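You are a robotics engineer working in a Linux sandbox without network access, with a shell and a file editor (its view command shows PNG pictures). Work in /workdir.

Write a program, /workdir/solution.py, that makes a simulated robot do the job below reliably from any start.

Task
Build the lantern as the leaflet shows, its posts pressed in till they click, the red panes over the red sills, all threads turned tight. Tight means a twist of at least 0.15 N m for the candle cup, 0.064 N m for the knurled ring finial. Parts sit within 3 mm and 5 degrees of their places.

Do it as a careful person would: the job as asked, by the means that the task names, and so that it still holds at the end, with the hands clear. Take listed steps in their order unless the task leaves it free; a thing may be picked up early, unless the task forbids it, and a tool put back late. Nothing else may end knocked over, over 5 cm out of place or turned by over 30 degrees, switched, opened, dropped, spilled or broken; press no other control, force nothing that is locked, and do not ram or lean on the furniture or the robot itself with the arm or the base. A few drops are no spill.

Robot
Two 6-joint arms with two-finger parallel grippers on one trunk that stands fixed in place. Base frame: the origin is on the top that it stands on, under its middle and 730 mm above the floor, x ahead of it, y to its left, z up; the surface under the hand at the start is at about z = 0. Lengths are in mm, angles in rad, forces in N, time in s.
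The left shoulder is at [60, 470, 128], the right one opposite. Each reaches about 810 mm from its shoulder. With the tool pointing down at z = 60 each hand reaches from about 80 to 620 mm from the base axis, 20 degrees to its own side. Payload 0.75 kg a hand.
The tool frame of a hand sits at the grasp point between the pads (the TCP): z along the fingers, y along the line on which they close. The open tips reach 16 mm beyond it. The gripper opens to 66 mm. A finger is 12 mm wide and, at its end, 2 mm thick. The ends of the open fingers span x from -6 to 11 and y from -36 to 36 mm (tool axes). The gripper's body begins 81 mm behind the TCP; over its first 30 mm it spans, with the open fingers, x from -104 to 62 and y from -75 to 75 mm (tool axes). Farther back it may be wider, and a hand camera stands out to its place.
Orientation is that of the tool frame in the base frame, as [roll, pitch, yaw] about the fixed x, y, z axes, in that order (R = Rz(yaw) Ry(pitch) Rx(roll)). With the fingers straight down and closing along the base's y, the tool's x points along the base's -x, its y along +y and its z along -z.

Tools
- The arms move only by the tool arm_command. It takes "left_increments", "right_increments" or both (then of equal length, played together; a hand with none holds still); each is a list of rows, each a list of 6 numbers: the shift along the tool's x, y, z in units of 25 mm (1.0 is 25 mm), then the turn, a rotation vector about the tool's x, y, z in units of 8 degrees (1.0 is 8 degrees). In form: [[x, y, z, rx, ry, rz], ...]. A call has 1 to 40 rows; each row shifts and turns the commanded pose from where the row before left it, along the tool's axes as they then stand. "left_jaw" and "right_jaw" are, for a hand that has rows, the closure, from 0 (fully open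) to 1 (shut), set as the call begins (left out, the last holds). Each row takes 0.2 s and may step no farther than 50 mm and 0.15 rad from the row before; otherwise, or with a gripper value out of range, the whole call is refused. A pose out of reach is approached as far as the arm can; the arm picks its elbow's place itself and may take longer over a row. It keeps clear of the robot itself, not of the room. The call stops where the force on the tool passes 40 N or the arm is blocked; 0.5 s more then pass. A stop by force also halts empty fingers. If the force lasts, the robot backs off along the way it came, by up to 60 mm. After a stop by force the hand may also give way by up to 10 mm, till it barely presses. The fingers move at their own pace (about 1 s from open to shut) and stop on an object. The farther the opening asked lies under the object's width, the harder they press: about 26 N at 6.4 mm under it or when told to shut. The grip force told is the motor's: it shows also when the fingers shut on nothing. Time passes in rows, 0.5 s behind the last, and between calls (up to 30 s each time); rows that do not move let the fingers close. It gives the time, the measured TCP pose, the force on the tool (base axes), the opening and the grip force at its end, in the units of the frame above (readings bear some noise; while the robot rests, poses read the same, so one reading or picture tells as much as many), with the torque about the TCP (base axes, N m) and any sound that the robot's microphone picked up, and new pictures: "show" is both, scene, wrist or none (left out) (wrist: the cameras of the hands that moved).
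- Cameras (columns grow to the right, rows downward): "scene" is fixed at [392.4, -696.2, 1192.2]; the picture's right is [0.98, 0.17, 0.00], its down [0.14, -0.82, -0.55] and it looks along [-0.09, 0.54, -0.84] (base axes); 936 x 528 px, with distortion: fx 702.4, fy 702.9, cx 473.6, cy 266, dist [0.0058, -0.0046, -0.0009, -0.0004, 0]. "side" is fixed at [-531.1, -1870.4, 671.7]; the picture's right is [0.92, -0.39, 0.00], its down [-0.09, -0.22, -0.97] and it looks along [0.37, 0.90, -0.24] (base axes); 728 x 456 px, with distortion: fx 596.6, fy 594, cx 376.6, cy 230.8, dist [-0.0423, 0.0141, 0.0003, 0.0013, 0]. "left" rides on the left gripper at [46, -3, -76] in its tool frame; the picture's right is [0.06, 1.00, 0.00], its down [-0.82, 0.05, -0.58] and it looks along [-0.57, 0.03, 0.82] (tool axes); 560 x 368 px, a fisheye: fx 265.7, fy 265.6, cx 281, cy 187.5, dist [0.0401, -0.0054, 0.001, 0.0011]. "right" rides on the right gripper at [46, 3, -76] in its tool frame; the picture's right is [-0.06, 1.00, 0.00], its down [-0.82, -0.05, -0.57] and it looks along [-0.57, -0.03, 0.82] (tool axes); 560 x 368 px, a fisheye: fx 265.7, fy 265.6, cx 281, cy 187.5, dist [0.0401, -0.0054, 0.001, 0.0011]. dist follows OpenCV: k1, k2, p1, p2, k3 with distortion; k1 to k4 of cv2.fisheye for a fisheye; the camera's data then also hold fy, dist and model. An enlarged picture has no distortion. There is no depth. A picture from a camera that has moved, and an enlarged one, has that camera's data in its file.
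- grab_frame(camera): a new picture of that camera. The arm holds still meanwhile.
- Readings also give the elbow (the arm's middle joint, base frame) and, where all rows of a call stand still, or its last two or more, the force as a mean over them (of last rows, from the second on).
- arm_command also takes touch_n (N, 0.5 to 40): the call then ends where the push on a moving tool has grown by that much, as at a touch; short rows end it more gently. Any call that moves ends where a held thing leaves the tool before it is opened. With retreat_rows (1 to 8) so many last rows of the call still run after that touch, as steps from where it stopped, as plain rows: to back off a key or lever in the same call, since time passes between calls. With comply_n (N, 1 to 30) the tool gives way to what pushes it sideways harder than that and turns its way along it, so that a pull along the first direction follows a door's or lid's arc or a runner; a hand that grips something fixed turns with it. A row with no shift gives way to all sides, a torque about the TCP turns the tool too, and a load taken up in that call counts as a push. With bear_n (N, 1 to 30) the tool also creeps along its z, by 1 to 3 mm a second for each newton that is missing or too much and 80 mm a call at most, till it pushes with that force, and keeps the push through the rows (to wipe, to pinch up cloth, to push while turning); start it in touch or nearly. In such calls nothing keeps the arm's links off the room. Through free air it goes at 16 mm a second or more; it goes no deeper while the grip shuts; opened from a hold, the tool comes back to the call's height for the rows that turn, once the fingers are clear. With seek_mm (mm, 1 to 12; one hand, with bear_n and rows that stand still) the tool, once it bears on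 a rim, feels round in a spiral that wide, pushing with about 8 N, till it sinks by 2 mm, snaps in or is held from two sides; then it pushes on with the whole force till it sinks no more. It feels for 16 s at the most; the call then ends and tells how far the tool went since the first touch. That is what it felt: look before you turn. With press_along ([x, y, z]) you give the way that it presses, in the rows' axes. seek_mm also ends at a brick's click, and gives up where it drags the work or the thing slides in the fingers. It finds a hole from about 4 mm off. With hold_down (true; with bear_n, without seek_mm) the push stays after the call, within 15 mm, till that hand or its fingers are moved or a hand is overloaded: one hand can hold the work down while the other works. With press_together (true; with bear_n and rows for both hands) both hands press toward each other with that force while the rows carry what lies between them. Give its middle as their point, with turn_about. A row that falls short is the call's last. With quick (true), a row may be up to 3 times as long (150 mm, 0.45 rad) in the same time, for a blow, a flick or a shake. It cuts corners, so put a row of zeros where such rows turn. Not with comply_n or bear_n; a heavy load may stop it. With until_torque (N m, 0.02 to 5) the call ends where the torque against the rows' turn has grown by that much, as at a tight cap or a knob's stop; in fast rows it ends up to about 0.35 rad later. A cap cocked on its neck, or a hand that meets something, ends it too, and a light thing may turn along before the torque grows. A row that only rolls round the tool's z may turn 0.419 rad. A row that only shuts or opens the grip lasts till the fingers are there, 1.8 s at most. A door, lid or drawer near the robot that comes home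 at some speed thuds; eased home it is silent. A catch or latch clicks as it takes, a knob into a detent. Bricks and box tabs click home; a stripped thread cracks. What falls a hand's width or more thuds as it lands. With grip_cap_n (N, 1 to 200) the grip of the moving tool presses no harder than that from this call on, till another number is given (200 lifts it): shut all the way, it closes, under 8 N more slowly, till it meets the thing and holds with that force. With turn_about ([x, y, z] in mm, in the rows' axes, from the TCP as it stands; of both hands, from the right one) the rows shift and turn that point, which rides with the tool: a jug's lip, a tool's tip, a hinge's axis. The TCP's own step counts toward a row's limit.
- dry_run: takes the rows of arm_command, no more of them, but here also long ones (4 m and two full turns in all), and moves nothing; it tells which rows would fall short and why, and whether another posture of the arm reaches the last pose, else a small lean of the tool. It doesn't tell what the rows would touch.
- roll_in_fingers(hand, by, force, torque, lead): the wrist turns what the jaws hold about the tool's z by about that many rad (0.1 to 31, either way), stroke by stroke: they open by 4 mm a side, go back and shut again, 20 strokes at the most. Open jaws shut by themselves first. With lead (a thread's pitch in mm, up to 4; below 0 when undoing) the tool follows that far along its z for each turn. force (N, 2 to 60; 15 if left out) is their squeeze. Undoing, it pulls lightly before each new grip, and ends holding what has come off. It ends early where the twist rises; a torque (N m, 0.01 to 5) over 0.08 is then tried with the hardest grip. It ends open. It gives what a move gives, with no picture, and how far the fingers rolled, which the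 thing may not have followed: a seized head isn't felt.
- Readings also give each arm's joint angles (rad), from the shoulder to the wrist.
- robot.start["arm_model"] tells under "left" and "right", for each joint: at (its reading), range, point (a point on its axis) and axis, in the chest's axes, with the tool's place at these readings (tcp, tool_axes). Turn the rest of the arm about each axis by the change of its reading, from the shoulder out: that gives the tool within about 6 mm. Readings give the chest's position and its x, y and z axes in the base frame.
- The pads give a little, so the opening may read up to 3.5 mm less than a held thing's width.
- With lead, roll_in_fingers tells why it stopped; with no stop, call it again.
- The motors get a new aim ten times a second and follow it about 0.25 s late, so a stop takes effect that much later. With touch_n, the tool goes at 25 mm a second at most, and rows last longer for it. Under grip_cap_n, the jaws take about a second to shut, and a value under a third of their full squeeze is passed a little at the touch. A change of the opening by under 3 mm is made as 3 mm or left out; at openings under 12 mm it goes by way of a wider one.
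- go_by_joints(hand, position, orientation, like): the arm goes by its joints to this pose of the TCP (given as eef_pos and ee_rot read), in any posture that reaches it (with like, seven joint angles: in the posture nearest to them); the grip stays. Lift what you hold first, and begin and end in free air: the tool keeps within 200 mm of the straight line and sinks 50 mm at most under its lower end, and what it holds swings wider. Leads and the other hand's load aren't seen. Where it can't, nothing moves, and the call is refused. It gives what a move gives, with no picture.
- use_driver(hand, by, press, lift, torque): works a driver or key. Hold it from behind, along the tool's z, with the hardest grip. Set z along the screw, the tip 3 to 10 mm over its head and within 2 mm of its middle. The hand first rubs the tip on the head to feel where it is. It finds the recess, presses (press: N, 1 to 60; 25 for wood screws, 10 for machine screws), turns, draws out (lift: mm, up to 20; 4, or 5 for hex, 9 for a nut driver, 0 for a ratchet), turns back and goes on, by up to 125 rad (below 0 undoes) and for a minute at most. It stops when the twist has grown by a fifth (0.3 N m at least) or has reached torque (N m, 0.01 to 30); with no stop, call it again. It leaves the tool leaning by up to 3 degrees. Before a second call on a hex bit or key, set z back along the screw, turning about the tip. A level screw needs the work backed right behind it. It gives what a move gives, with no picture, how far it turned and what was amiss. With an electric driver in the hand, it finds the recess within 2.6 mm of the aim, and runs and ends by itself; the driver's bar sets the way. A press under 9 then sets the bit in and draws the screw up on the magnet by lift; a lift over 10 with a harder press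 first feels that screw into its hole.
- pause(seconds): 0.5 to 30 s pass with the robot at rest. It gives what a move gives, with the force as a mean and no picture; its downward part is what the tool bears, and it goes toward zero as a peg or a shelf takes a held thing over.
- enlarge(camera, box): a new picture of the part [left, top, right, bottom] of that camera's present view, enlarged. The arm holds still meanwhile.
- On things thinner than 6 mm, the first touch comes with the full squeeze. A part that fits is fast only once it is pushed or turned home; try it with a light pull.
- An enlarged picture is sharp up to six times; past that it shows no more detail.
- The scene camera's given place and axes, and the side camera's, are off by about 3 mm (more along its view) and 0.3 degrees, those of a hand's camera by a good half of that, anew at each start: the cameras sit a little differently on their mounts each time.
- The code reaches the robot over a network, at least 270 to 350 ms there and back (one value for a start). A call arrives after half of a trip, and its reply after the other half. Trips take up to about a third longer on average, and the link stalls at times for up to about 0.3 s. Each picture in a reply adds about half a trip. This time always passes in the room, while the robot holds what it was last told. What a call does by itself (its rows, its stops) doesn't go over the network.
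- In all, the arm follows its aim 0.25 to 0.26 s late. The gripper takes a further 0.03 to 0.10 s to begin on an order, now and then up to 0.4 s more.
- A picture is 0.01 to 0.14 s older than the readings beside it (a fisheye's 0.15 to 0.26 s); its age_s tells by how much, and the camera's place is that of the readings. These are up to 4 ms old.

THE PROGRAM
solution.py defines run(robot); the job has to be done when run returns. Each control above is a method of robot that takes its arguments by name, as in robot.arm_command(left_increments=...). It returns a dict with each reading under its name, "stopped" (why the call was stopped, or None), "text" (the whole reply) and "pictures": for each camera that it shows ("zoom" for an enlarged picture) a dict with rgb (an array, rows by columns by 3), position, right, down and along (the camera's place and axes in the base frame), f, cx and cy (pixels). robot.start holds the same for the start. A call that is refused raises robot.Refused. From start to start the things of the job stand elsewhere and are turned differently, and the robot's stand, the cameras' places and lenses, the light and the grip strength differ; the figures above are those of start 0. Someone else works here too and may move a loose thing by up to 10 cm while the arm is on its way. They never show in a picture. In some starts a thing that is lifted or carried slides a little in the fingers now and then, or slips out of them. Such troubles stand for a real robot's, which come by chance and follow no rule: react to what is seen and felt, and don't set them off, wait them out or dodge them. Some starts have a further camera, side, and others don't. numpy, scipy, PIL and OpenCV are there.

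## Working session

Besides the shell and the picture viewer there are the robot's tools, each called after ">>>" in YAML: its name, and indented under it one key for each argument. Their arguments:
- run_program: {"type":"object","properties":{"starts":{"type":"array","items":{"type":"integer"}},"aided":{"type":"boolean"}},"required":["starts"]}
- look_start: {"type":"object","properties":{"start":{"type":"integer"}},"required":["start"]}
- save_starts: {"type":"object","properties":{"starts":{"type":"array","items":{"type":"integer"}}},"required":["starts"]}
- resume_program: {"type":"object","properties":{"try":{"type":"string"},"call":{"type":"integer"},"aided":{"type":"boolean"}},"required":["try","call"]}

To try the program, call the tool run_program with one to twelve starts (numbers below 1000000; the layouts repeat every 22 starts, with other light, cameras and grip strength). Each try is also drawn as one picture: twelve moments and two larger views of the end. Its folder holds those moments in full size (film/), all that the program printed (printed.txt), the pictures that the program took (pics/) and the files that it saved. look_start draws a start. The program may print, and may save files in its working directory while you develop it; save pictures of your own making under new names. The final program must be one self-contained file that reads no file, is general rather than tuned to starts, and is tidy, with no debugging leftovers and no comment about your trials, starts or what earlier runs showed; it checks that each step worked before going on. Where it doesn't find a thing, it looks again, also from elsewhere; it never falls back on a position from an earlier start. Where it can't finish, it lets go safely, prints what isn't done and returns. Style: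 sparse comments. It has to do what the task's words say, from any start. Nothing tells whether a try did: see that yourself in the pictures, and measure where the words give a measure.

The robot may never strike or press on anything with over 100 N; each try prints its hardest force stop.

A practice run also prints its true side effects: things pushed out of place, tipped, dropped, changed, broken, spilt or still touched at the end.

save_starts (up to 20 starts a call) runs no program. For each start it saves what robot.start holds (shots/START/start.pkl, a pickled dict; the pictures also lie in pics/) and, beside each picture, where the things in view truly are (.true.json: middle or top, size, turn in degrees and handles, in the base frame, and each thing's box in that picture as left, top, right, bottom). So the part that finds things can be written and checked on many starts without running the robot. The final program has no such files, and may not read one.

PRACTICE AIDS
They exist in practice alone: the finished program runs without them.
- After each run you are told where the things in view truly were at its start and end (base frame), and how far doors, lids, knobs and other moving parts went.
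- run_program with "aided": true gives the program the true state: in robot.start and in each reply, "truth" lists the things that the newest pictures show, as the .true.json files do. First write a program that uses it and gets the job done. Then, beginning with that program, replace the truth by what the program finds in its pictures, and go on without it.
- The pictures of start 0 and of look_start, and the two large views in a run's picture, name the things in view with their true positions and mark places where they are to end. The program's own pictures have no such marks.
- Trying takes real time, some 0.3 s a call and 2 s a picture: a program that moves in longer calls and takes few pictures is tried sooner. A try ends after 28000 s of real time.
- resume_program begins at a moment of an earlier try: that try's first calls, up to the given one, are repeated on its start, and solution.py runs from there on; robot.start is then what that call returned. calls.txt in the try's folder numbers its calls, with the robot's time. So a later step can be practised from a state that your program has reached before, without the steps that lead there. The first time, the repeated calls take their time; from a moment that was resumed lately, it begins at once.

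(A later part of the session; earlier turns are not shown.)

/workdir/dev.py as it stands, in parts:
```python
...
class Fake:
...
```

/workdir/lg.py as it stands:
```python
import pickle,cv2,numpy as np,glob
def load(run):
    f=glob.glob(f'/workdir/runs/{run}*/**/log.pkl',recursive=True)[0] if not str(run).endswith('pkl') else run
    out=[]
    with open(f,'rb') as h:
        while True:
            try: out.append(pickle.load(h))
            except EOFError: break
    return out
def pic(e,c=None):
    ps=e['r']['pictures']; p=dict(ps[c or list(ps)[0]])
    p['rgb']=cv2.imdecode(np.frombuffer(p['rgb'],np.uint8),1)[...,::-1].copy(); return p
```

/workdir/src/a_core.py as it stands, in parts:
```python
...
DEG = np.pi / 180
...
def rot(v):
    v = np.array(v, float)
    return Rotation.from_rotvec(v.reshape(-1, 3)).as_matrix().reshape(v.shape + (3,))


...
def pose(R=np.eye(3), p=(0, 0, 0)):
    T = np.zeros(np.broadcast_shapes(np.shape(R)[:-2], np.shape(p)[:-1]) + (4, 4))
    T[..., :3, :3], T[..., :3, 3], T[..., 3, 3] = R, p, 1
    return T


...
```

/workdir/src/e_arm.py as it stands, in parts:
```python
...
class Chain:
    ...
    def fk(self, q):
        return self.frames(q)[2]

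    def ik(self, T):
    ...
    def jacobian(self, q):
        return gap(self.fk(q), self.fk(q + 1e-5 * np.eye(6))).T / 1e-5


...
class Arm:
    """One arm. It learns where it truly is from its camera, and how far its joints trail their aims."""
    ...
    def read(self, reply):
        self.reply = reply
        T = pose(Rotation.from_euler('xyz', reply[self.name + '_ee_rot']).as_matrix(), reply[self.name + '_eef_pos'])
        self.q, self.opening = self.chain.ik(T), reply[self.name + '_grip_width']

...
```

```bash
cd /workdir; cat runs/010_start19/log.txt | cut -c1-260 | head -120
```

```text
[1]   look left  score 0.66 corr [-5.19  1.97  2.37 -3.56  4.36 -3.95] sd [0.27 0.28 0.22 0.07 0.08 0.04]
[2]   look right  score 0.80 corr [-0.79 -0.2  -3.88 -0.39 -0.36 -3.76] sd [0.84 0.42 0.25 0.08 0.18 0.09]
[2] > vantage left  
[2] > travel left 
[4]   look left  score 0.60 corr [-1.21  1.15  0.57  0.1  -0.4  -0.13] sd [0.31 0.28 0.34 0.08 0.11 0.07]
[4] > vantage right  
[5]   look right  score 0.81 corr [ 0.06  0.02  0.04  0.    0.02 -0.  ] sd [0.74 0.4  0.25 0.08 0.16 0.09]
[5] > plan post  
[5] grip [  1.22   0.71 113.19] 20.000000000000046
[5] > take post left  
[5] > travel left 
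[7]   look left  score 0.64 corr [ 2.57 -0.17  0.12  0.01  0.02  0.02] sd [0.18 0.14 0.19 0.07 0.08 0.06]
[7]     fit POST score 0.70 n 208 x [-0.49 -0.8   0.58  0.6  -0.37  0.12] sd [0.44 0.61 0.97 0.4  0.3  1.09]
[9]   look left  score 0.70 corr [-0.42  0.3  -1.7  -0.13  0.04 -0.03] sd [0.1  0.07 0.13 0.05 0.06 0.05]
[9]     fit POST score 0.76 n 255 x [ 0.09  0.07 -1.32 -0.21  0.09 -0.04] sd [0.28 0.43 0.65 0.33 0.23 0.73]
[13]   look left  score 0.72 corr [ 0.76  0.04  0.65 -0.11  0.2   0.08] sd [0.21 0.12 0.19 0.07 0.09 0.06]
[13]     fit POST score 0.76 n 276 x [ 0.15  0.35 -0.99  0.25 -2.75  0.21] sd [0.4  0.1  0.74 0.24 0.39 0.65]
[13] > bring left  
[13] > travel right 
[14] > travel left 
[15] > vantage right     
[15] > travel right 
[17]   look left  score 0.74 corr [-0.09 -2.16 -0.2  -0.03  0.08  0.12] sd [0.87 0.83 0.86 0.37 0.35 0.27]
[17]     fit POST score 0.75 n 277 x [ 0.13 -0.36  0.76  0.15  0.06  0.58] sd [0.39 0.1  0.73 0.22 0.42 0.58]
[18]   look right zoom score 0.79 corr [ 3.27  1.87  2.73  0.48 -0.15 -0.08] sd [0.26 0.21 0.27 0.05 0.08 0.06]
[18]     fit POST score 0.91 n 495 x [ 1.04 -0.2  -2.49 -0.1   1.3  -0.47] sd [0.74 0.45 0.21 0.29 0.44 0.34]
[18] hover err [-2.31  2.96 10.23  1.47  0.79  0.3 ]
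[21]   look left  score 0.71 corr [-0.7   0.39  0.12  0.2   0.07 -0.07] sd [0.74 0.76 0.77 0.36 0.33 0.27]
[21]     fit POST score 0.74 n 277 x [-1.14  0.16  2.25 -0.03 -0.7   0.31] sd [0.39 0.11 0.75 0.23 0.43 0.6 ]
[22]   look right zoom score 0.85 corr [-0.16  0.21 -0.09 -0.   -0.04  0.01] sd [0.23 0.2  0.26 0.05 0.07 0.06]
[22]     fit POST score 0.88 n 550 x [ 1.73  0.02 -0.32  0.21  1.48 -0.45] sd [0.68 0.43 0.25 0.3  0.44 0.35]
[22] hover err [-0.72  2.27 -3.52  0.91  0.73  0.34]
[25]   look left  score 0.75 corr [ 0.12 -0.07  0.52  0.1   0.06  0.05] sd [0.76 0.77 0.8  0.35 0.33 0.27]
[25]     fit POST score 0.76 n 295 x [-1.69 -0.12  1.83  0.05  1.32  0.59] sd [0.4  0.12 0.74 0.26 0.41 0.6 ]
[26]   look right zoom score 0.85 corr [-0.04  0.41 -0.31  0.03  0.08 -0.02] sd [0.23 0.2  0.27 0.05 0.07 0.06]
[26]     fit POST score 0.90 n 502 x [ 1.3   0.04 -2.98 -0.46 -0.61 -0.49] sd [0.72 0.46 0.23 0.31 0.45 0.35]
[26] hover err [ 1.67  4.35  1.05  1.   -0.08  0.3 ]
[29]   look left  score 0.75 corr [ 0.03 -0.05  0.03  0.09  0.03 -0.03] sd [0.77 0.75 0.76 0.36 0.33 0.26]
[29]     fit POST score 0.75 n 286 x [-1.26 -0.03  2.26  0.37 -0.83  0.41] sd [0.38 0.13 0.7  0.25 0.41 0.65]
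[30]   look right zoom score 0.85 corr [ 0.02  0.01 -0.01 -0.    0.01  0.01] sd [0.23 0.2  0.27 0.05 0.07 0.06]
[30]     fit POST score 0.89 n 542 x [ 1.85 -0.27  0.07 -0.    0.24 -0.23] sd [0.69 0.42 0.23 0.29 0.43 0.34]
[30] hover err [-0.91 -1.89 -1.39 -0.73 -0.12 -0.18]
[33]   look left  score 0.73 corr [ 0.07 -0.06 -0.24  0.11  0.02  0.06] sd [0.81 0.77 0.81 0.36 0.34 0.28]
[33]     fit POST score 0.73 n 283 x [-2.2   0.26 -0.1   0.01 -0.97  0.45] sd [0.41 0.11 0.77 0.22 0.48 0.6 ]
[34]   look right zoom score 0.84 corr [-0.08  0.04 -0.05  0.01 -0.01 -0.02] sd [0.23 0.2  0.26 0.05 0.07 0.06]
[34]     fit POST score 0.90 n 474 x [ 1.69 -0.23 -2.58 -0.18  1.12 -0.46] sd [0.75 0.47 0.22 0.31 0.46 0.36]
[34] hover err [1.42 0.81 6.57 0.21 0.   0.07]
[37] down (arm) [-0.31  0.97  4.26  0.13  0.25  0.13] [-1.2, -0.4, 3.1]
[38]   look left  score 0.78 corr [-0.18 -0.08 -0.29  0.06 -0.04 -0.06] sd [0.65 0.68 0.67 0.35 0.32 0.25]
[38]     fit POST score 0.74 n 278 x [-1.7   0.26  2.16  0.18 -2.04  0.21] sd [0.4  0.11 0.76 0.23 0.48 0.59]
[39]   look right zoom score 0.83 corr [ 0.11 -0.6   0.51 -0.06 -0.14  0.07] sd [0.24 0.23 0.31 0.06 0.08 0.06]
[39]     fit POST score 0.91 n 568 x [ 1.46 -0.09 -2.49 -0.05  1.08 -0.19] sd [0.62 0.39 0.25 0.3  0.45 0.33]
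[39] DOWN seen [ 0.31 -0.57  4.26 -0.73 -0.1   0.01]
[40] PUSH 8 [-0.77  0.19  3.46  0.11 -0.36  0.29] [-1.3, 1.3, 13.9] lag [ 0.96 37.44  5.69 -2.28 13.46  4.1 ] None []
[41] PUSH 16 [-1.35  0.63  2.54 -0.08  0.28 -0.07] [1.8, -1.4, 17.3] lag [-0.18 51.63 21.74  0.87 15.4  -0.48] None []
[42] PUSH 24 [-4.83  7.58 -8.92  1.54  1.1   0.23] [6.4, -5.6, 20.9] lag [-4.3  57.95 33.8   1.19 23.24 -2.4 ] None []
[43] PUSH 32 [-10.91   7.54  -8.9    1.55   1.92  -0.32] [11.4, -13.2, 17.5] lag [-2.56 29.49 28.45  2.61 29.61 -1.29] None []
[45]   look left  score 0.83 corr [ 4.83 -0.73  1.06 -0.19 -0.16  0.52] sd [0.57 0.66 0.58 0.32 0.29 0.24]
[45]     fit POST score 0.74 n 301 x [-9.67 -0.13 -5.51 -0.73 -1.55  0.42] sd [0.45 0.12 0.64 0.22 0.4  0.6 ]
[46]   look right zoom score 0.80 corr [ 7.35  0.37 -0.06  0.05  0.07  1.04] sd [0.26 0.21 0.28 0.05 0.09 0.06]
[46]     fit POST score 0.89 n 580 x [ 1.96  0.31 -1.6  -0.25 -1.12 -0.54] sd [0.55 0.32 0.24 0.27 0.44 0.31]
[46] END seen [-0.02 -1.    1.06 -0.53 -0.17  0.61]
[46] > let_go left
[49]   look right zoom score 0.74 corr [ 0.22  0.42 -0.96  0.13  0.19 -0.03] sd [0.04 0.15 0.12 0.02 0.02 0.01]
[49]     fit POST score 0.92 n 951 x [0.   1.29 1.67 0.24 0.01 0.64] sd [0.03 0.3  0.08 0.31 0.03 0.24]
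[49] AFTER [-0.01  1.55  1.67  0.24  0.01  0.64]
[49] > plan post  
[49] grip [  1.22   0.71 113.19] 20.000000000000046
[49] > take post left  
[49] > travel left 
[51]   look left  score 0.60 corr [-0.08  1.91 -1.01 -0.33  0.18  0.41] sd [0.21 0.16 0.4  0.1  0.09 0.07]
[51]     fit POST score 0.69 n 221 x [ 0.07 -0.37 -0.11  0.36 -0.23  0.8 ] sd [0.37 0.64 0.99 0.39 0.25 1.  ]
[54]   look left  score 0.64 corr [ 0.1  -0.97 -1.24 -0.15 -0.08  0.26] sd [0.12 0.1  0.2  0.09 0.09 0.07]
[54]     fit POST score 0.78 n 263 x [-0.33 -0.71 -0.32 -0.37  0.16 -0.24] sd [0.26 0.41 0.61 0.31 0.21 0.69]
[58]   look left  score 0.61 corr [ 1.18 -0.21  2.01  0.17  0.23  0.05] sd [0.4  0.22 0.7  0.17 0.12 0.09]
[58]     fit POST score 0.77 n 275 x [ 0.37 -0.5  -1.39 -0.37 -2.62  0.21] sd [0.42 0.1  0.76 0.23 0.47 0.63]
[58] > bring left  
[58] > travel right 
[59] > travel left 
[60] > vantage right     
[60] > travel right 
[62]   look left  score 0.61 corr [ 3.89 -1.45 -0.63  0.02 -0.62  0.28] sd [0.67 0.36 0.38 0.12 0.24 0.26]
[62]     fit POST score 0.79 n 275 x [ 0.18 -0.12  0.64  0.26  0.72  0.34] sd [0.39 0.1  0.71 0.22 0.45 0.61]
[63]   look right zoom score 0.85 corr [ 8.   -2.74 -1.31  0.14  0.29  1.11] sd [0.27 0.17 0.26 0.04 0.04 0.05]
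[63]     fit POST score 0.88 n 471 x [-0.56  0.68  1.19 -0.22  1.22 -1.42] sd [0.35 0.31 0.19 0.24 0.24 0.35]
[63] hover err [-0.39  1.02  4.65  2.19  0.53  0.92]
[66]   look left  score 0.65 corr [ 1.31  0.15 -0.58  0.16  0.22  0.56] sd [0.61 0.33 0.31 0.12 0.23 0.23]
[66]     fit POST score 0.77 n 274 x [ 0.69 -0.8  -0.52  0.14 -1.13  1.15] sd [0.42 0.1  0.73 0.23 0.51 0.61]
[67]   look right zoom score 0.85 corr [ 0.27  1.87  2.3   0.15 -0.08 -0.  ] sd [0.26 0.15 0.23 0.04 0.04 0.05]
[67]     fit POST score 0.92 n 550 x [ 0.65 -0.44  0.1  -0.43  1.1  -1.01] sd [0.31 0.27 0.19 0.23 0.24 0.33]
[67] hover err [-0.64  1.42 -3.22  0.42 -0.04  0.58]
[70]   look left  score 0.68 corr [ 0.48 -0.44  0.48  0.08 -0.03  0.3 ] sd [0.59 0.31 0.33 0.12 0.23 0.23]
[70]     fit POST score 0.78 n 278 x [-0.56  0.16  0.73  0.47 -0.74  1.04] sd [0.41 0.11 0.71 0.23 0.46 0.63]
[71]   look right zoom score 0.86 corr [-0.02  0.05 -0.05  0.01 -0.01 -0.01] sd [0.26 0.15 0.23 0.04 0.03 0.05]
[71]     fit POST score 0.91 n 514 x [ 0.84 -0.63 -0.31 -0.28  0.71 -0.42] sd [0.33 0.28 0.19 0.24 0.24 0.35]
[71] hover err [-0.31 -1.91 -0.42  0.07  0.09 -0.52]
[74]   look left  score 0.67 corr [-0.86 -0.28  0.08 -0.08  0.07  0.18] sd [0.64 0.34 0.33 0.12 0.23 0.24]
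[74]     fit POST score 0.77 n 280 x [-0.91  0.54  0.46  0.42 -0.8   0.75] sd [0.41 0.11 0.73 0.23 0.48 0.62]
[75]   look right zoom score 0.86 corr [-0.05 -0.   -0.03 -0.   -0.   -0.01] sd [0.27 0.15 0.23 0.04 0.03 0.05]
[75]     fit POST score 0.89 n 546 x [ 0.99 -0.82 -0.28 -0.28  0.93 -0.39] sd [0.32 0.28 0.2  0.24 0.24 0.34]
[75] hover err [-2.61 -0.25 -1.05  0.2   0.16 -0.25]
[78]   look left  score 0.67 corr [ 0.73  0.45  0.04  0.19 -0.06  0.03] sd [0.63 0.33 0.35 0.12 0.23 0.24]
[78]     fit POST score 0.78 n 280 x [-0.94  0.8  -0.13  0.29 -1.51  0.46] sd [0.41 0.11 0.72 0.23 0.37 0.61]
[79]   look right zoom score 0.86 corr [-0.01  0.   -0.03  0.    0.   -0.  ] sd [0.26 0.15 0.23 0.04 0.03 0.05]
[79]     fit POST score 0.91 n 468 x [ 0.74 -0.61 -0.18 -0.02  1.12 -0.38] sd [0.32 0.29 0.18 0.24 0.23 0.36]
[79] hover err [ 2.33 -0.37  2.23 -0.37 -0.48  0.29]
[82] down (arm) [-1.25  2.39  1.52  0.57  0.3   0.28] [-0.1, -1.6, 1.0]
[83]   look left  score 0.71 corr [ 0.19 -0.19  0.12 -0.05  0.01  0.18] sd [0.55 0.27 0.28 0.11 0.23 0.2 ]
[83]     fit POST score 0.79 n 266 x [-0.68  0.56  0.04  0.34 -2.86  0.61] sd [0.41 0.11 0.75 0.22 0.43 0.61]
[84]   look right zoom score 0.85 corr [-0.03  0.01 -0.01 -0.01  0.02 -0.01] sd [0.28 0.15 0.24 0.04 0.03 0.05]
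[84]     fit POST score 0.93 n 584 x [ 1.02 -0.57 -0.12 -0.25  1.29 -0.81] sd [0.27 0.24 0.18 0.22 0.22 0.32]
[84] DOWN seen [-0.2  -0.19  1.54 -0.94 -0.26  0.63]
[85] PUSH 8 [-2.09  2.54  0.66  0.65  0.24 -0.59] [-0.1, 2.8, 8.8] lag [-0.93 24.91  8.95 -4.41  3.6  -2.11] None []
[86] PUSH 16 [-3.36  3.76 -0.2   0.17  0.91  0.24] [5.8, -8.9, 10.9] lag [-0.02 26.22 24.89 -0.79 14.98 -2.07] None []
[87] PUSH 24 [-3.    1.75 -0.73  0.23  0.63  0.21] [4.8, -6.3, 20.9] lag [-2.86 61.45 25.07 -5.62 28.2   2.62] None []
[88] PUSH 32 [ -8.58  12.58 -17.3    2.98   2.1   -0.27] [6.2, -5.5, 18.5] lag [ -3.1   53.63  33.42 -12.53  16.13   1.58] None []
[90]   look left  score 0.73 corr [ 1.38 -0.48  1.27  0.19  0.33 -0.03] sd [0.5  0.28 0.39 0.14 0.28 0.18]
[90]     fit POST score 0.61 n 188 x [-6.02  0.27  1.09 -0.52 -8.28  1.27] sd [0.63 0.14 1.25 0.27 1.48 0.77]
[91]   look right zoom score 0.83 corr [ 1.7  -0.57  0.26  0.01 -0.01  0.22] sd [0.28 0.16 0.25 0.04 0.04 0.05]
[91]     fit POST score 0.92 n 455 x [-0.73  0.6   1.57  0.1   3.37 -1.  ] sd [0.31 0.32 0.83 0.32 0.36 0.39]
```

```bash
cd /workdir; grep -E "DOWN|PUSH|SEEK|END|AFTER|down|hover|cpu" runs/010_start19/log.txt | cut -c1-260 | tail -42
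```

```text
[41] PUSH 16 [-1.35  0.63  2.54 -0.08  0.28 -0.07] [1.8, -1.4, 17.3] lag [-0.18 51.63 21.74  0.87 15.4  -0.48] None []
[42] PUSH 24 [-4.83  7.58 -8.92  1.54  1.1   0.23] [6.4, -5.6, 20.9] lag [-4.3  57.95 33.8   1.19 23.24 -2.4 ] None []
[43] PUSH 32 [-10.91   7.54  -8.9    1.55   1.92  -0.32] [11.4, -13.2, 17.5] lag [-2.56 29.49 28.45  2.61 29.61 -1.29] None []
[46] END seen [-0.02 -1.    1.06 -0.53 -0.17  0.61]
[49] AFTER [-0.01  1.55  1.67  0.24  0.01  0.64]
[63] hover err [-0.39  1.02  4.65  2.19  0.53  0.92]
[67] hover err [-0.64  1.42 -3.22  0.42 -0.04  0.58]
[71] hover err [-0.31 -1.91 -0.42  0.07  0.09 -0.52]
[75] hover err [-2.61 -0.25 -1.05  0.2   0.16 -0.25]
[79] hover err [ 2.33 -0.37  2.23 -0.37 -0.48  0.29]
[82] down (arm) [-1.25  2.39  1.52  0.57  0.3   0.28] [-0.1, -1.6, 1.0]
[84] DOWN seen [-0.2  -0.19  1.54 -0.94 -0.26  0.63]
[85] PUSH 8 [-2.09  2.54  0.66  0.65  0.24 -0.59] [-0.1, 2.8, 8.8] lag [-0.93 24.91  8.95 -4.41  3.6  -2.11] None []
[86] PUSH 16 [-3.36  3.76 -0.2   0.17  0.91  0.24] [5.8, -8.9, 10.9] lag [-0.02 26.22 24.89 -0.79 14.98 -2.07] None []
[87] PUSH 24 [-3.    1.75 -0.73  0.23  0.63  0.21] [4.8, -6.3, 20.9] lag [-2.86 61.45 25.07 -5.62 28.2   2.62] None []
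[88] PUSH 32 [ -8.58  12.58 -17.3    2.98   2.1   -0.27] [6.2, -5.5, 18.5] lag [ -3.1   53.63  33.42 -12.53  16.13   1.58] None []
[91] END seen [  0.07   0.26 -20.25  -0.75   0.05  -0.34]
[94] AFTER [ 0.51  1.9   1.56  0.28 -0.06 -0.24]
[109] hover err [ 1.34  0.8  11.99  1.11  0.61  2.1 ]
[113] hover err [-0.34  0.02 -1.16 -0.77 -0.41  0.41]
[114] down (arm) [-0.3   0.39  4.75  0.43 -0.2  -0.57] [-4.1, 5.3, -1.6]
[116] DOWN seen [-0.21 -0.27  4.71  0.22 -0.29 -0.58]
[117] PUSH 8 [ 0.03 -2.02  2.16 -0.62  0.25  0.42] [1.7, -1.5, 16.1] lag [ 0.55 28.13 20.63  8.29  7.24 -2.91] None []
[118] PUSH 16 [ 0.19 -1.51  2.07 -0.37  0.    0.01] [7.0, -9.2, 18.2] lag [-2.38 44.6  32.52 11.86 20.26  3.62] None []
[119] PUSH 24 [-4.12  4.36 -6.07  0.63  1.08  0.47] [7.6, -7.3, 19.1] lag [-4.33 54.06 32.61 11.3  27.42  0.34] None []
[120] PUSH 32 [-5.87  7.66 -6.09  1.35  1.21 -0.33] [10.5, -9.2, 16.9] lag [-3.65 30.11 31.85  8.48 27.44  0.01] None []
[123] END seen [-0.17  0.15  2.57  0.11 -0.09 -1.23]
[126] AFTER [ 1.    2.31  1.61  0.64 -0.23 -1.45]
[138] hover err [-0.15 -2.76 12.16  0.86 -0.3  -0.35]
[142] hover err [-1.04  1.48  0.85 -0.34  0.23 -0.12]
[146] hover err [ 0.22  1.36 -1.77  1.08 -0.01  0.27]
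[150] hover err [ 1.46  0.7   0.23 -0.06  0.06  0.33]
[154] hover err [ 0.19  0.92 -0.23  0.29  0.03 -0.1 ]
[155] down (arm) [-0.23 -0.65  6.62 -0.17  0.03  0.01] [1.5, -1.2, 0.8]
[157] DOWN seen [-0.11 -0.2   6.25  0.18 -0.01  0.08]
[158] PUSH 8 [ 0.74 -1.85  2.29 -0.64 -0.07 -0.13] [2.2, -4.0, 16.1] lag [ 0.98 26.65 21.13 -5.43 14.98 -0.95] None []
[159] PUSH 16 [-1.34  0.72  2.34  0.05  0.21  0.18] [3.9, -4.7, 13.8] lag [-1.51 40.82 19.62 -8.7  22.45  0.26] None []
[160] PUSH 24 [-4.13  4.64 -2.3   0.52  0.71 -0.  ] [5.8, -11.6, 21.1] lag [ 2.43 56.72 36.21 -6.72 29.95  3.14] None []
[161] PUSH 32 [ -9.39  12.7  -15.38   2.9    2.06   0.29] [5.5, -7.8, 18.4] lag [ -1.43  46.32  32.31 -13.24  20.18   1.79] None []
[164] END seen [ -0.31   2.78 -16.57  -0.91  -0.61  -0.98]
[167] AFTER [ 0.12  0.34  2.31  0.1  -0.   -1.07]
[167] cpu 31.604458525
```

View /workdir/runs/010_start19/film.png

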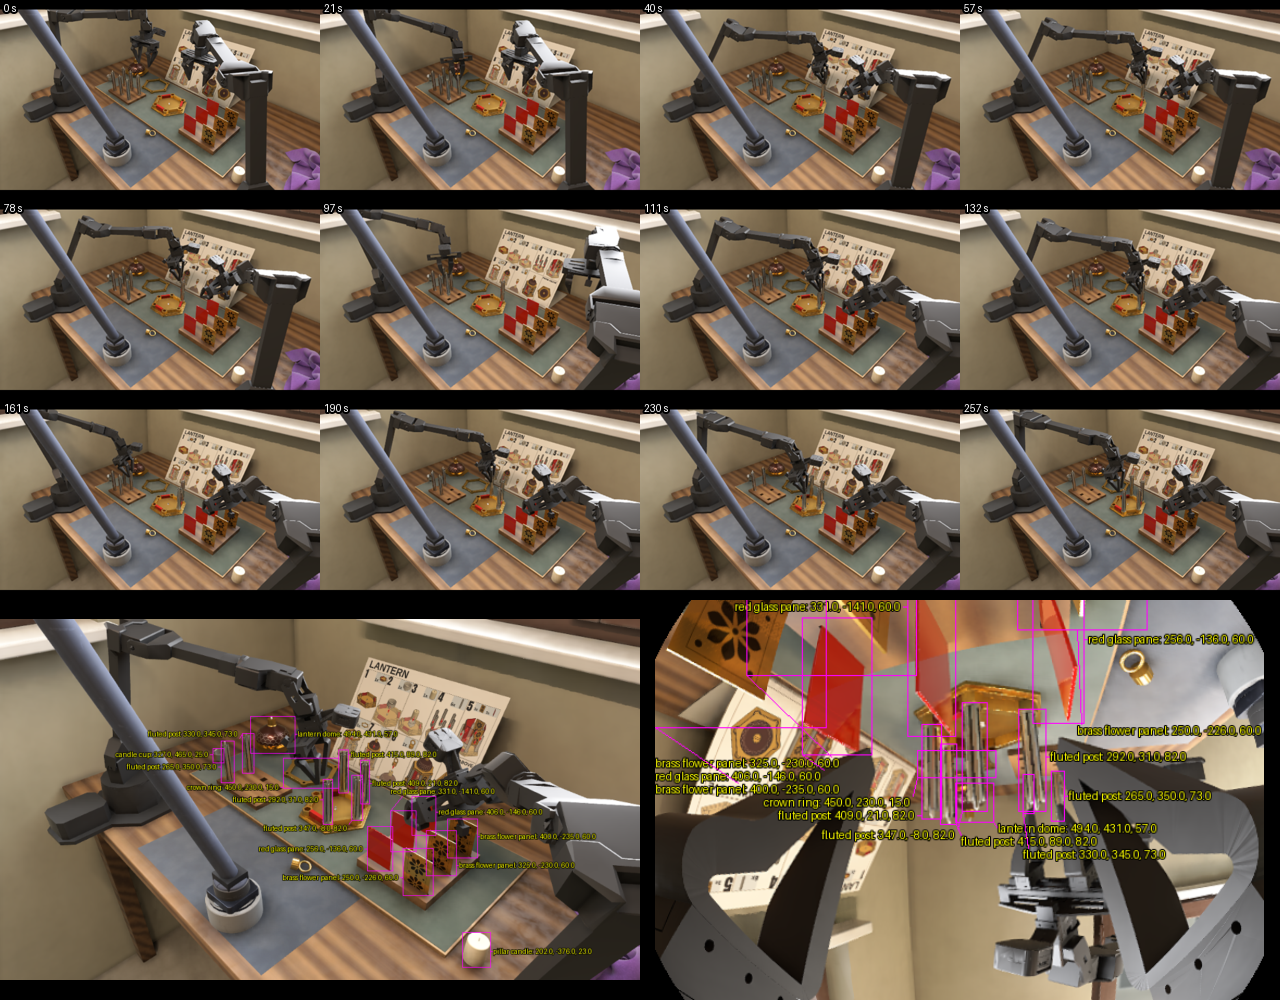

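```bash
cd /workdir; export OMP_NUM_THREADS=1 OPENBLAS_NUM_THREADS=1
cat > cal5.py <<'E'
from dev import *
def aims(run,name='left'):
    L=load(run); st=dict(L[0]['r']); st['pictures']={c:pic(L[0],c) for c in st['pictures']}
    a=Arm(Fake(st),name); T=a.chain.fk(a.q); out=[]
    for e in L[1:]:
        if e['name']!='arm_command' or name+'_increments' not in e['kw']: continue
        r=e['r']; q0=a.q; a.read(r)
        for row in e['kw'][name+'_increments']: T=T@pose(rot(np.array(row[3:])*8*DEG),np.array(row[:3])*25)
        if r['stopped']: T=a.chain.fk(a.q)
        J=a.chain.jacobian(a.q); W=np.r_[np.array(r[name+'_contact_force'])/1e3,r[name+'_torque']]
        out.append(dict(n=e['n'],q=a.q,dq=a.q-q0,lag=a.chain.ik(T)-a.q,tau=-W@J,F=np.array(r[name+'_contact_force']),J=J,e=e))
    return out
if __name__=='__main__':
    o=aims('010')
    for d in o:
        if 25<d['n']<48 or 113<d['n']<126 or 154<d['n']<166: print(d['n'],'dq',(d['dq']*1e3).round(0),'lag',(d['lag']*1e3).round(0),'tau',d['tau'],d['F'],d['e']['r']['left_grip_width'],d['e']['r']['left_grasp_force'])
    lag=np.array([d['lag'] for d in o]); tau=np.array([d['tau'] for d in o])
    for j in range(6): print(j,np.polyfit(lag[:,j],tau[:,j],1),np.corrcoef(lag[:,j],tau[:,j])[0,1])
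    print(o[20]['J'])
E
python cal5.py
```

```text
27 dq [ -2.  -5.  12. -12. -15.   8.] lag [ -2. -38.  13.  -4. -12.   2.] tau [-0.13  0.33  2.18 -0.07  1.73  0.02] [ 5.9 -7.3  1. ] 17.5 31.0
28 dq [ -0.  -6.  11.  -2. -14.  -5.] lag [  3. -33.   6.  -6.  -7.  -1.] tau [-0.64 -0.37  0.75 -0.24  0.79 -0.04] [ 3.8 -3.  -0.4] 17.5 30.9
31 dq [ -2.  11. -18.  12.  17.  -8.] lag [ -3.  14. -20.   1.  10.  -7.] tau [ 0.05 -1.56 -2.76  0.08 -1.73  0.03] [-5.3  6.6 -3. ] 17.5 31.1
32 dq [  5.   2. -25.  -6.  24.   4.] lag [ 2. -1. -2. -3. -5. -1.] tau [-0.11 -2.05 -2.87 -0.04 -1.61 -0.01] [-4.6  6.2 -4. ] 17.5 30.9
35 dq [ -1.  -1.  27.  -4. -32.   1.] lag [ -4. -37.   9.  -2.  -3.   1.] tau [ 0.    0.18  1.99 -0.05  1.66 -0.03] [ 5.5 -7.   0.6] 17.5 30.9
36 dq [-2. -4.  4. -1. 10.  2.] lag [ -4. -38.   7.   3.  -4.   2.] tau [-0.21 -1.28 -0.29 -0.06  0.37  0.  ] [ 1.7 -1.6 -2.3] 17.5 31.6
37 dq [  3.   7.  27.  -1. -36.   2.] lag [ 1. 12.  6.  7. -5.  2.] tau [ 0.66  1.6   0.84  0.27 -0.08  0.05] [-1.2 -0.4  3.1] 17.5 30.8
40 dq [ -9.   5.  -9.  18.  11. -17.] lag [ 1. 37.  6. -2. 13.  4.] tau [ 0.12  8.13  4.73 -0.02  0.63  0.01] [-1.3  1.3 13.9] 17.5 31.0
41 dq [  7.   3.  -3. -15.   5.  15.] lag [-0. 52. 22.  1. 15. -0.] tau [-0.34 10.24  6.96 -0.04  1.73  0.05] [ 1.8 -1.4 17.3] 17.5 31.6
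42 dq [-1. 11. 13. 10.  6. -8.] lag [-4. 58. 34.  1. 23. -2.] tau [-0.95 12.44  9.63 -0.28  3.13  0.07] [ 6.4 -5.6 20.9] 17.7 31.0
43 dq [ -2.  -4.   6. -14.   8.   9.] lag [-3. 29. 28.  3. 30. -1.] tau [-0.56 10.51 10.41 -0.31  4.62 -0.02] [ 11.4 -13.2  17.5] 17.5 31.3
44 dq [ 0.  0. -1.  0.  3.  0.] lag [-3. 12.  7.  2. -1. -1.] tau [-0.34  3.31  1.28 -0.14 -0.34 -0.02] [-1.7  3.2  5.8] 17.5 30.8
47 dq [-0.  5. -1.  1.  5. -1.] lag [-3.  7.  9.  2. -6. -0.] tau [-0.24  0.26 -0.35 -0.06 -0.36 -0.01] [-1.2  2.3  0.3] 35.4 0.1
114 dq [-5. 24. -8. 10.  2. 10.] lag [-1. 10. -9.  1.  0.  5.] tau [-0.31 -0.77 -2.17 -0.04 -1.32  0.04] [-4.1  5.3 -1.6] 17.5 30.9
117 dq [  6.   2.   7. -16. -13.  -7.] lag [ 1. 28. 21.  8.  7. -3.] tau [-0.15  8.57  6.33  0.08  1.46  0.02] [ 1.7 -1.5 16.1] 17.5 30.6
118 dq [-2. -0.  1.  5.  0.  4.] lag [-2. 45. 33. 12. 20.  4.] tau [0.48 9.84 9.56 0.48 3.52 0.12] [ 7.  -9.2 18.2] 17.5 30.6
119 dq [ 2.  7. 12.  2.  6. -8.] lag [-4. 54. 33. 11. 27.  0.] tau [-0.38 10.43  9.71  0.03  3.43  0.03] [ 7.6 -7.3 19.1] 17.7 30.7
120 dq [-1. -1. -1.  5. 13. 11.] lag [-4. 30. 32.  8. 27.  0.] tau [-0.84  9.25  9.77 -0.12  3.93  0.07] [10.5 -9.2 16.9] 17.5 31.2
121 dq [ 1. -0.  0. -1. -0.  3.] lag [-2. 11.  4.  4.  0. -3.] tau [-0.58  2.32  1.69 -0.19  0.2  -0.02] [1.5 0.1 4.9] 17.5 31.3
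124 dq [-1.  1. -1.  3. -0. -4.] lag [-1. 10.  5.  0.  1.  1.] tau [0.18 1.03 0.74 0.08 0.07 0.01] [ 0.  -0.5  2.2] 35.4 0.0
125 dq [ 11. -66. -44.   7. 110.  -3.] lag [  3. -31.  -6.   1.  -1.  -5.] tau [-0.14 -0.88 -0.2  -0.1   0.22 -0.06] [ 1.4 -0.9 -1.6] 35.4 0.1
155 dq [ -0.   4.  26.  -4. -38.  -0.] lag [-1.  6. 11. -8. -6. -2.] tau [-0.41  0.32  0.67 -0.16  0.3   0.01] [ 1.5 -1.2  0.8] 17.5 30.8
158 dq [  5.  -3.  20. -11. -31.  12.] lag [ 1. 27. 21. -5. 15. -1.] tau [-0.1   8.32  7.15 -0.21  2.13  0.04] [ 2.2 -4.  16.1] 17.5 31.2
159 dq [ -3.   1.  -5.   6.  16. -11.] lag [-2. 41. 20. -9. 22.  0.] tau [-0.57  7.24  6.78 -0.36  2.31 -0.04] [ 3.9 -4.7 13.8] 17.7 30.4
160 dq [ 2. -1. 15. -6. -2.  7.] lag [ 2. 57. 36. -7. 30.  3.] tau [ 0.1  10.92 11.26 -0.29  4.1  -0.  ] [  5.8 -11.6  21.1] 17.7 30.8
161 dq [-2. 26. -2.  2. 24. -8.] lag [ -1.  46.  32. -13.  20.   2.] tau [-0.65  9.59  9.22 -0.52  3.1   0.01] [ 5.5 -7.8 18.4] 17.7 31.1
162 dq [ 0.  2. -2.  0.  3. -1.] lag [-2.  5. 13. -9. -1.  2.] tau [-0.42  3.58  2.71 -0.19  0.59 -0.01] [ 1.2 -0.4  7.1] 17.2 31.6
165 dq [-3. -0.  2.  1.  2. -3.] lag [ 2.  5. 11. -9. -2.  5.] tau [-0.21 -0.06 -0.13 -0.06 -0.01 -0.  ] [ 0.2  0.6 -0.3] 35.2 0.2
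0 [32.42 -0.09] 0.26855463774981003
1 [102.02   1.48] 0.7310490346519047
2 [222.81   0.36] 0.8921281176355347
3 [11.13 -0.05] 0.3934237362842257
4 [77.18  0.36] 0.5435878388430405
5 [0.97 0.  ] 0.1959265339365271
[[ 454.4    -6.17 -136.4   145.3  -115.25    0.  ]
 [ 355.35    8.    176.79  111.58  152.07    0.  ]
 [   0.   -576.84 -357.53    3.76  -59.33    0.  ]
 [  -0.      0.79    0.79    0.61    0.79    0.2 ]
 [   0.      0.61    0.61   -0.79    0.61   -0.22]
 [   1.     -0.     -0.     -0.11    0.02   -0.95]]
```

```bash
cd /workdir; export OMP_NUM_THREADS=1 OPENBLAS_NUM_THREADS=1
python - <<'E'
from cal5 import *
o=aims('010')
for d in o[:62]:
    n=d['n']; rows=len(d['e']['kw']['left_increments'])
    print('%3d r%2d R%3.0f'%(n,rows,-d['J'][2,1]),' '.join('|%5.0f %4.0f'%(a*1e3,b*1e3) for a,b in zip(d['dq'],d['lag'])),'| w%.0f'%d['e']['r']['left_grip_width'],d['F'])
E
```

```text
  3 r 6 R346 |  216    0 | -197  -18 |  199    6 |   92    9 |  -20    0 |  475    9 | w66 [ 3.9 -2.5  2.1]
  6 r23 R355 |  110   -1 |   83   13 |  187    6 | -360    4 | -228   -3 | 2029    2 | w36 [ 0.4 -0.4  2. ]
  8 r 4 R355 |  -44   -7 |   12   14 |   66    7 |   12    8 |  -92   -5 |  -22   -7 | w36 [1.5 0.  0.9]
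 10 r 5 R356 |  -18   -3 |   22   14 |   33    8 |   -8   -0 |  -57   -5 |   10    2 | w36 [1.8 0.8 1.7]
 11 r 3 R356 |   -0   -3 |    1   13 |    6    3 |   -6    6 |   -6    1 |    3   -2 | w18 [ 1.2 -0.5  3.7]
 12 r 6 R357 |   -2   -2 |  -32  -21 |  -77  -12 |   19    2 |  104    5 |  -38  -11 | w18 [ 0.1  0.3 -3.3]
 15 r17 R581 | -301   -6 |  584   14 | -886  -20 |  283    5 |  -11    0 |-1446   -9 | w18 [-4.   6.5 -2.7]
 19 r 3 R582 |   -1    3 |  -15  -28 |   69   12 |   -6   -4 |  -78   -6 |   16    3 | w18 [ 4.8 -6.5  2.4]
 20 r 2 R582 |    5    4 |   -3  -33 |    6   15 |   -4   -5 |   -5   -7 |   -5   -4 | w18 [ 3.4 -5.7 -0.2]
 23 r 2 R582 |   -3   -4 |   -9  -42 |   20   18 |   -7   -0 |  -22   -9 |    8    2 | w18 [ 5.7 -7.2  1.1]
 24 r 2 R581 |    6    0 |  -14  -37 |   14    7 |    6    3 |   -8   -3 |    0   -7 | w18 [ 4.8 -6.6  0.9]
 27 r 2 R581 |   -2   -2 |   -5  -38 |   12   13 |  -12   -4 |  -15  -12 |    8    2 | w18 [ 5.9 -7.3  1. ]
 28 r 2 R581 |   -0    3 |   -6  -33 |   11    6 |   -2   -6 |  -14   -7 |   -5   -1 | w18 [ 3.8 -3.  -0.4]
 31 r 2 R582 |   -2   -3 |   11   14 |  -18  -20 |   12    1 |   17   10 |   -8   -7 | w18 [-5.3  6.6 -3. ]
 32 r 2 R582 |    5    2 |    2   -1 |  -25   -2 |   -6   -3 |   24   -5 |    4   -1 | w18 [-4.6  6.2 -4. ]
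 35 r 2 R583 |   -1   -4 |   -1  -37 |   27    9 |   -4   -2 |  -32   -3 |    1    1 | w18 [ 5.5 -7.   0.6]
 36 r 2 R580 |   -2   -4 |   -4  -38 |    4    7 |   -1    3 |   10   -4 |    2    2 | w18 [ 1.7 -1.6 -2.3]
 37 r 5 R581 |    3    1 |    7   12 |   27    6 |   -1    7 |  -36   -5 |    2    2 | w18 [-1.2 -0.4  3.1]
 40 r 6 R581 |   -9    1 |    5   37 |   -9    6 |   18   -2 |   11   13 |  -17    4 | w18 [-1.3  1.3 13.9]
 41 r 7 R581 |    7   -0 |    3   52 |   -3   22 |  -15    1 |    5   15 |   15   -0 | w18 [ 1.8 -1.4 17.3]
 42 r 9 R577 |   -1   -4 |   11   58 |   13   34 |   10    1 |    6   23 |   -8   -2 | w18 [ 6.4 -5.6 20.9]
 43 r14 R574 |   -2   -3 |   -4   29 |    6   28 |  -14    3 |    8   30 |    9   -1 | w18 [ 11.4 -13.2  17.5]
 44 r 2 R574 |    0   -3 |    0   12 |   -1    7 |    0    2 |    3   -1 |    0   -1 | w18 [-1.7  3.2  5.8]
 47 r 3 R573 |   -0   -3 |    5    7 |   -1    9 |    1    2 |    5   -6 |   -1   -0 | w35 [-1.2  2.3  0.3]
 48 r 5 R561 |    8    1 |  -69  -33 |  -31   -9 |    7    3 |   94    5 |   -3   -6 | w35 [-0.7  0.4 -3.2]
 50 r14 R296 |  260    1 | -725  -13 |  977    7 | -292    1 |   21    5 | 1411    0 | w35 [ 3.1 -2.2  0.9]
 52 r 2 R305 |  -25   -6 |   52   15 |  -26  -12 |   23    9 |   -1    0 |  -50  -13 | w35 [-3.2  2.5 -0.2]
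 53 r 3 R306 |  -33   -4 |   17   13 |   57    8 |   -9    1 |  -89   -4 |   -6   -7 | w35 [0.3 0.3 2.5]
 55 r 4 R307 |  -16   -2 |   16   15 |   37    5 |  -15    1 |  -61    1 |   29   -4 | w35 [-0.9 -0.4  1.7]
 56 r 3 R307 |   -0   -2 |    1   14 |    0    5 |   -2    4 |   -1    2 |    1   -5 | w18 [ 0.9 -1.   3.1]
 57 r 6 R308 |   -0   -3 |  -46  -13 |  -77  -15 |   21    5 |  112    9 |  -45  -11 | w18 [-0.8 -0.3 -3.4]
 60 r14 R570 | -334   -3 |  716   12 | -990  -17 |  329    4 |   -3   -0 |-1482   -7 | w18 [-4.3  6.7 -2.5]
 64 r 3 R569 |    7    4 |  -25  -33 |   85   10 |  -18   -4 |  -87   -1 |   27    4 | w18 [ 4.  -8.1  1. ]
 65 r 2 R567 |    1    5 |  -14  -36 |   12    7 |   -3   -6 |   -5    3 |    1    7 | w18 [ 4.1 -6.4  0.1]
 68 r 2 R566 |    6    5 |   -5  -33 |   -2  -15 |   -9   -6 |    7    5 |   14    8 | w18 [ 1.   0.1 -2.9]
 69 r 2 R569 |   -3   -2 |   10    6 |  -15   -5 |   -3   -3 |    2   -6 |    4    5 | w18 [-3.9  6.2 -2. ]
 72 r 2 R568 |    4    2 |   -4  -39 |    6   16 |    6    2 |   -3  -10 |  -10   -6 | w18 [ 4.  -8.1  0.3]
 73 r 2 R567 |   -6    0 |   -5  -39 |    9   14 |   -1   -5 |   -4  -10 |   -0    8 | w18 [ 3.2 -7.1 -0.5]
 76 r 2 R569 |    7    0 |   -4  -36 |   -1   -5 |    0    2 |  -10   -3 |    4   -7 | w18 [-0.2 -1.1 -2.5]
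 77 r 2 R568 |   -5   -0 |   -1   11 |    1   -8 |   10   -6 |    3    9 |  -16    4 | w18 [-1.2  2.7  0. ]
 80 r 2 R567 |    0   -1 |    9   12 |   -1  -12 |  -10   -2 |   11    8 |    9    6 | w18 [-3.6  5.3 -2.7]
 81 r 2 R569 |   -2   -2 |   -1  -29 |   -7  -10 |    1    2 |   -5   -2 |   -1   -2 | w18 [-0.2  0.9 -3.1]
 82 r 6 R566 |   -0    4 |    7    8 |   36    9 |    7   -1 |  -27   -3 |   -8    1 | w18 [-0.1 -1.6  1. ]
 85 r 6 R566 |   -3   -1 |   22   25 |  -39    9 |    3   -4 |   46    4 |   17   -2 | w18 [-0.1  2.8  8.8]
 86 r 8 R564 |    6   -0 |   -8   26 |   17   25 |  -12   -1 |  -10   15 |   -7   -2 | w18 [ 5.8 -8.9 10.9]
 87 r10 R566 |   -4   -3 |    6   61 |   -8   25 |    6   -6 |   -0   28 |   -5    3 | w18 [ 4.8 -6.3 20.9]
 88 r12 R560 |    0   -3 |   25   54 |    4   33 |    3  -13 |   25   16 |    8    2 | w18 [ 6.2 -5.5 18.5]
 89 r 2 R559 |    0   -3 |    3    6 |    2    8 |   -0   -5 |    1    7 |   -1    3 | w17 [ 1.8 -1.3  7.5]
 92 r 3 R558 |   -2   -1 |    0    6 |    0    7 |   -1   -4 |    9   -2 |    1    2 | w35 [ 0.3 -0.6  0.5]
 93 r 5 R547 |    7    2 |  -56  -37 |  -61    0 |    2   -2 |  120   -5 |   -4    3 | w35 [ 0.3  0.2 -3.2]
 95 r14 R308 |  571    1 | -850  -16 | 1096    8 | -233    7 | -304   -5 |  680   -5 | w35 [ 3.4 -2.5  1.2]
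 97 r 4 R317 |  -47   -8 |   79   20 |   27   -2 |   20   16 |  -81    0 |  -52  -12 | w35 [1.1 0.1 2.2]
 99 r 2 R316 |   -5   -4 |  -16  -11 |   -2  -16 |   10   12 |    8    6 |   -6  -15 | w35 [ 0.5 -0.4 -3.1]
100 r 5 R325 |  -15    1 |   59   14 |   10    7 |   -7    0 |  -65   -3 |   -6    5 | w35 [0.4 0.7 2. ]
101 r 2 R324 |    4    2 |   -5  -16 |    6    7 |  -13    9 |   -3   -2 |   14   -2 | w35 [ 4.3 -2.2  0.4]
102 r 2 R322 |    3   -0 |   -6  -13 |    3    3 |    8   13 |    7   -1 |  -12  -10 | w35 [ 2.7 -2.4 -0.6]
103 r 2 R326 |   -6    0 |    5   13 |   -9  -11 |    7    7 |   -9   -3 |    2    3 | w35 [-3.3  2.8 -1.3]
104 r 3 R326 |    1   -0 |    0   13 |   -1  -10 |   -4   11 |    0   -3 |    3   -0 | w18 [-3.1  2.2  0.3]
105 r 6 R326 |    6   -5 |  -43  -14 |  -78  -17 |   21   12 |  118    7 |  -32  -17 | w18 [-0.3 -0.4 -3.6]
107 r10 R531 | -294   -4 |  650   12 | -835  -13 |  136    7 |  151    2 | -382   -5 | w18 [-4.   4.9 -2.3]
110 r 3 R529 |    1    4 |    1  -32 |   64   11 |  -19   -4 |  -67   -6 |   59    9 | w18 [ 5.4 -5.7  0.9]
111 r 2 R528 |    5    3 |  -18  -30 |   12    3 |   -8   -4 |   -8    1 |   -5   -5 | w18 [ 5.9 -4.8  0.7]
```

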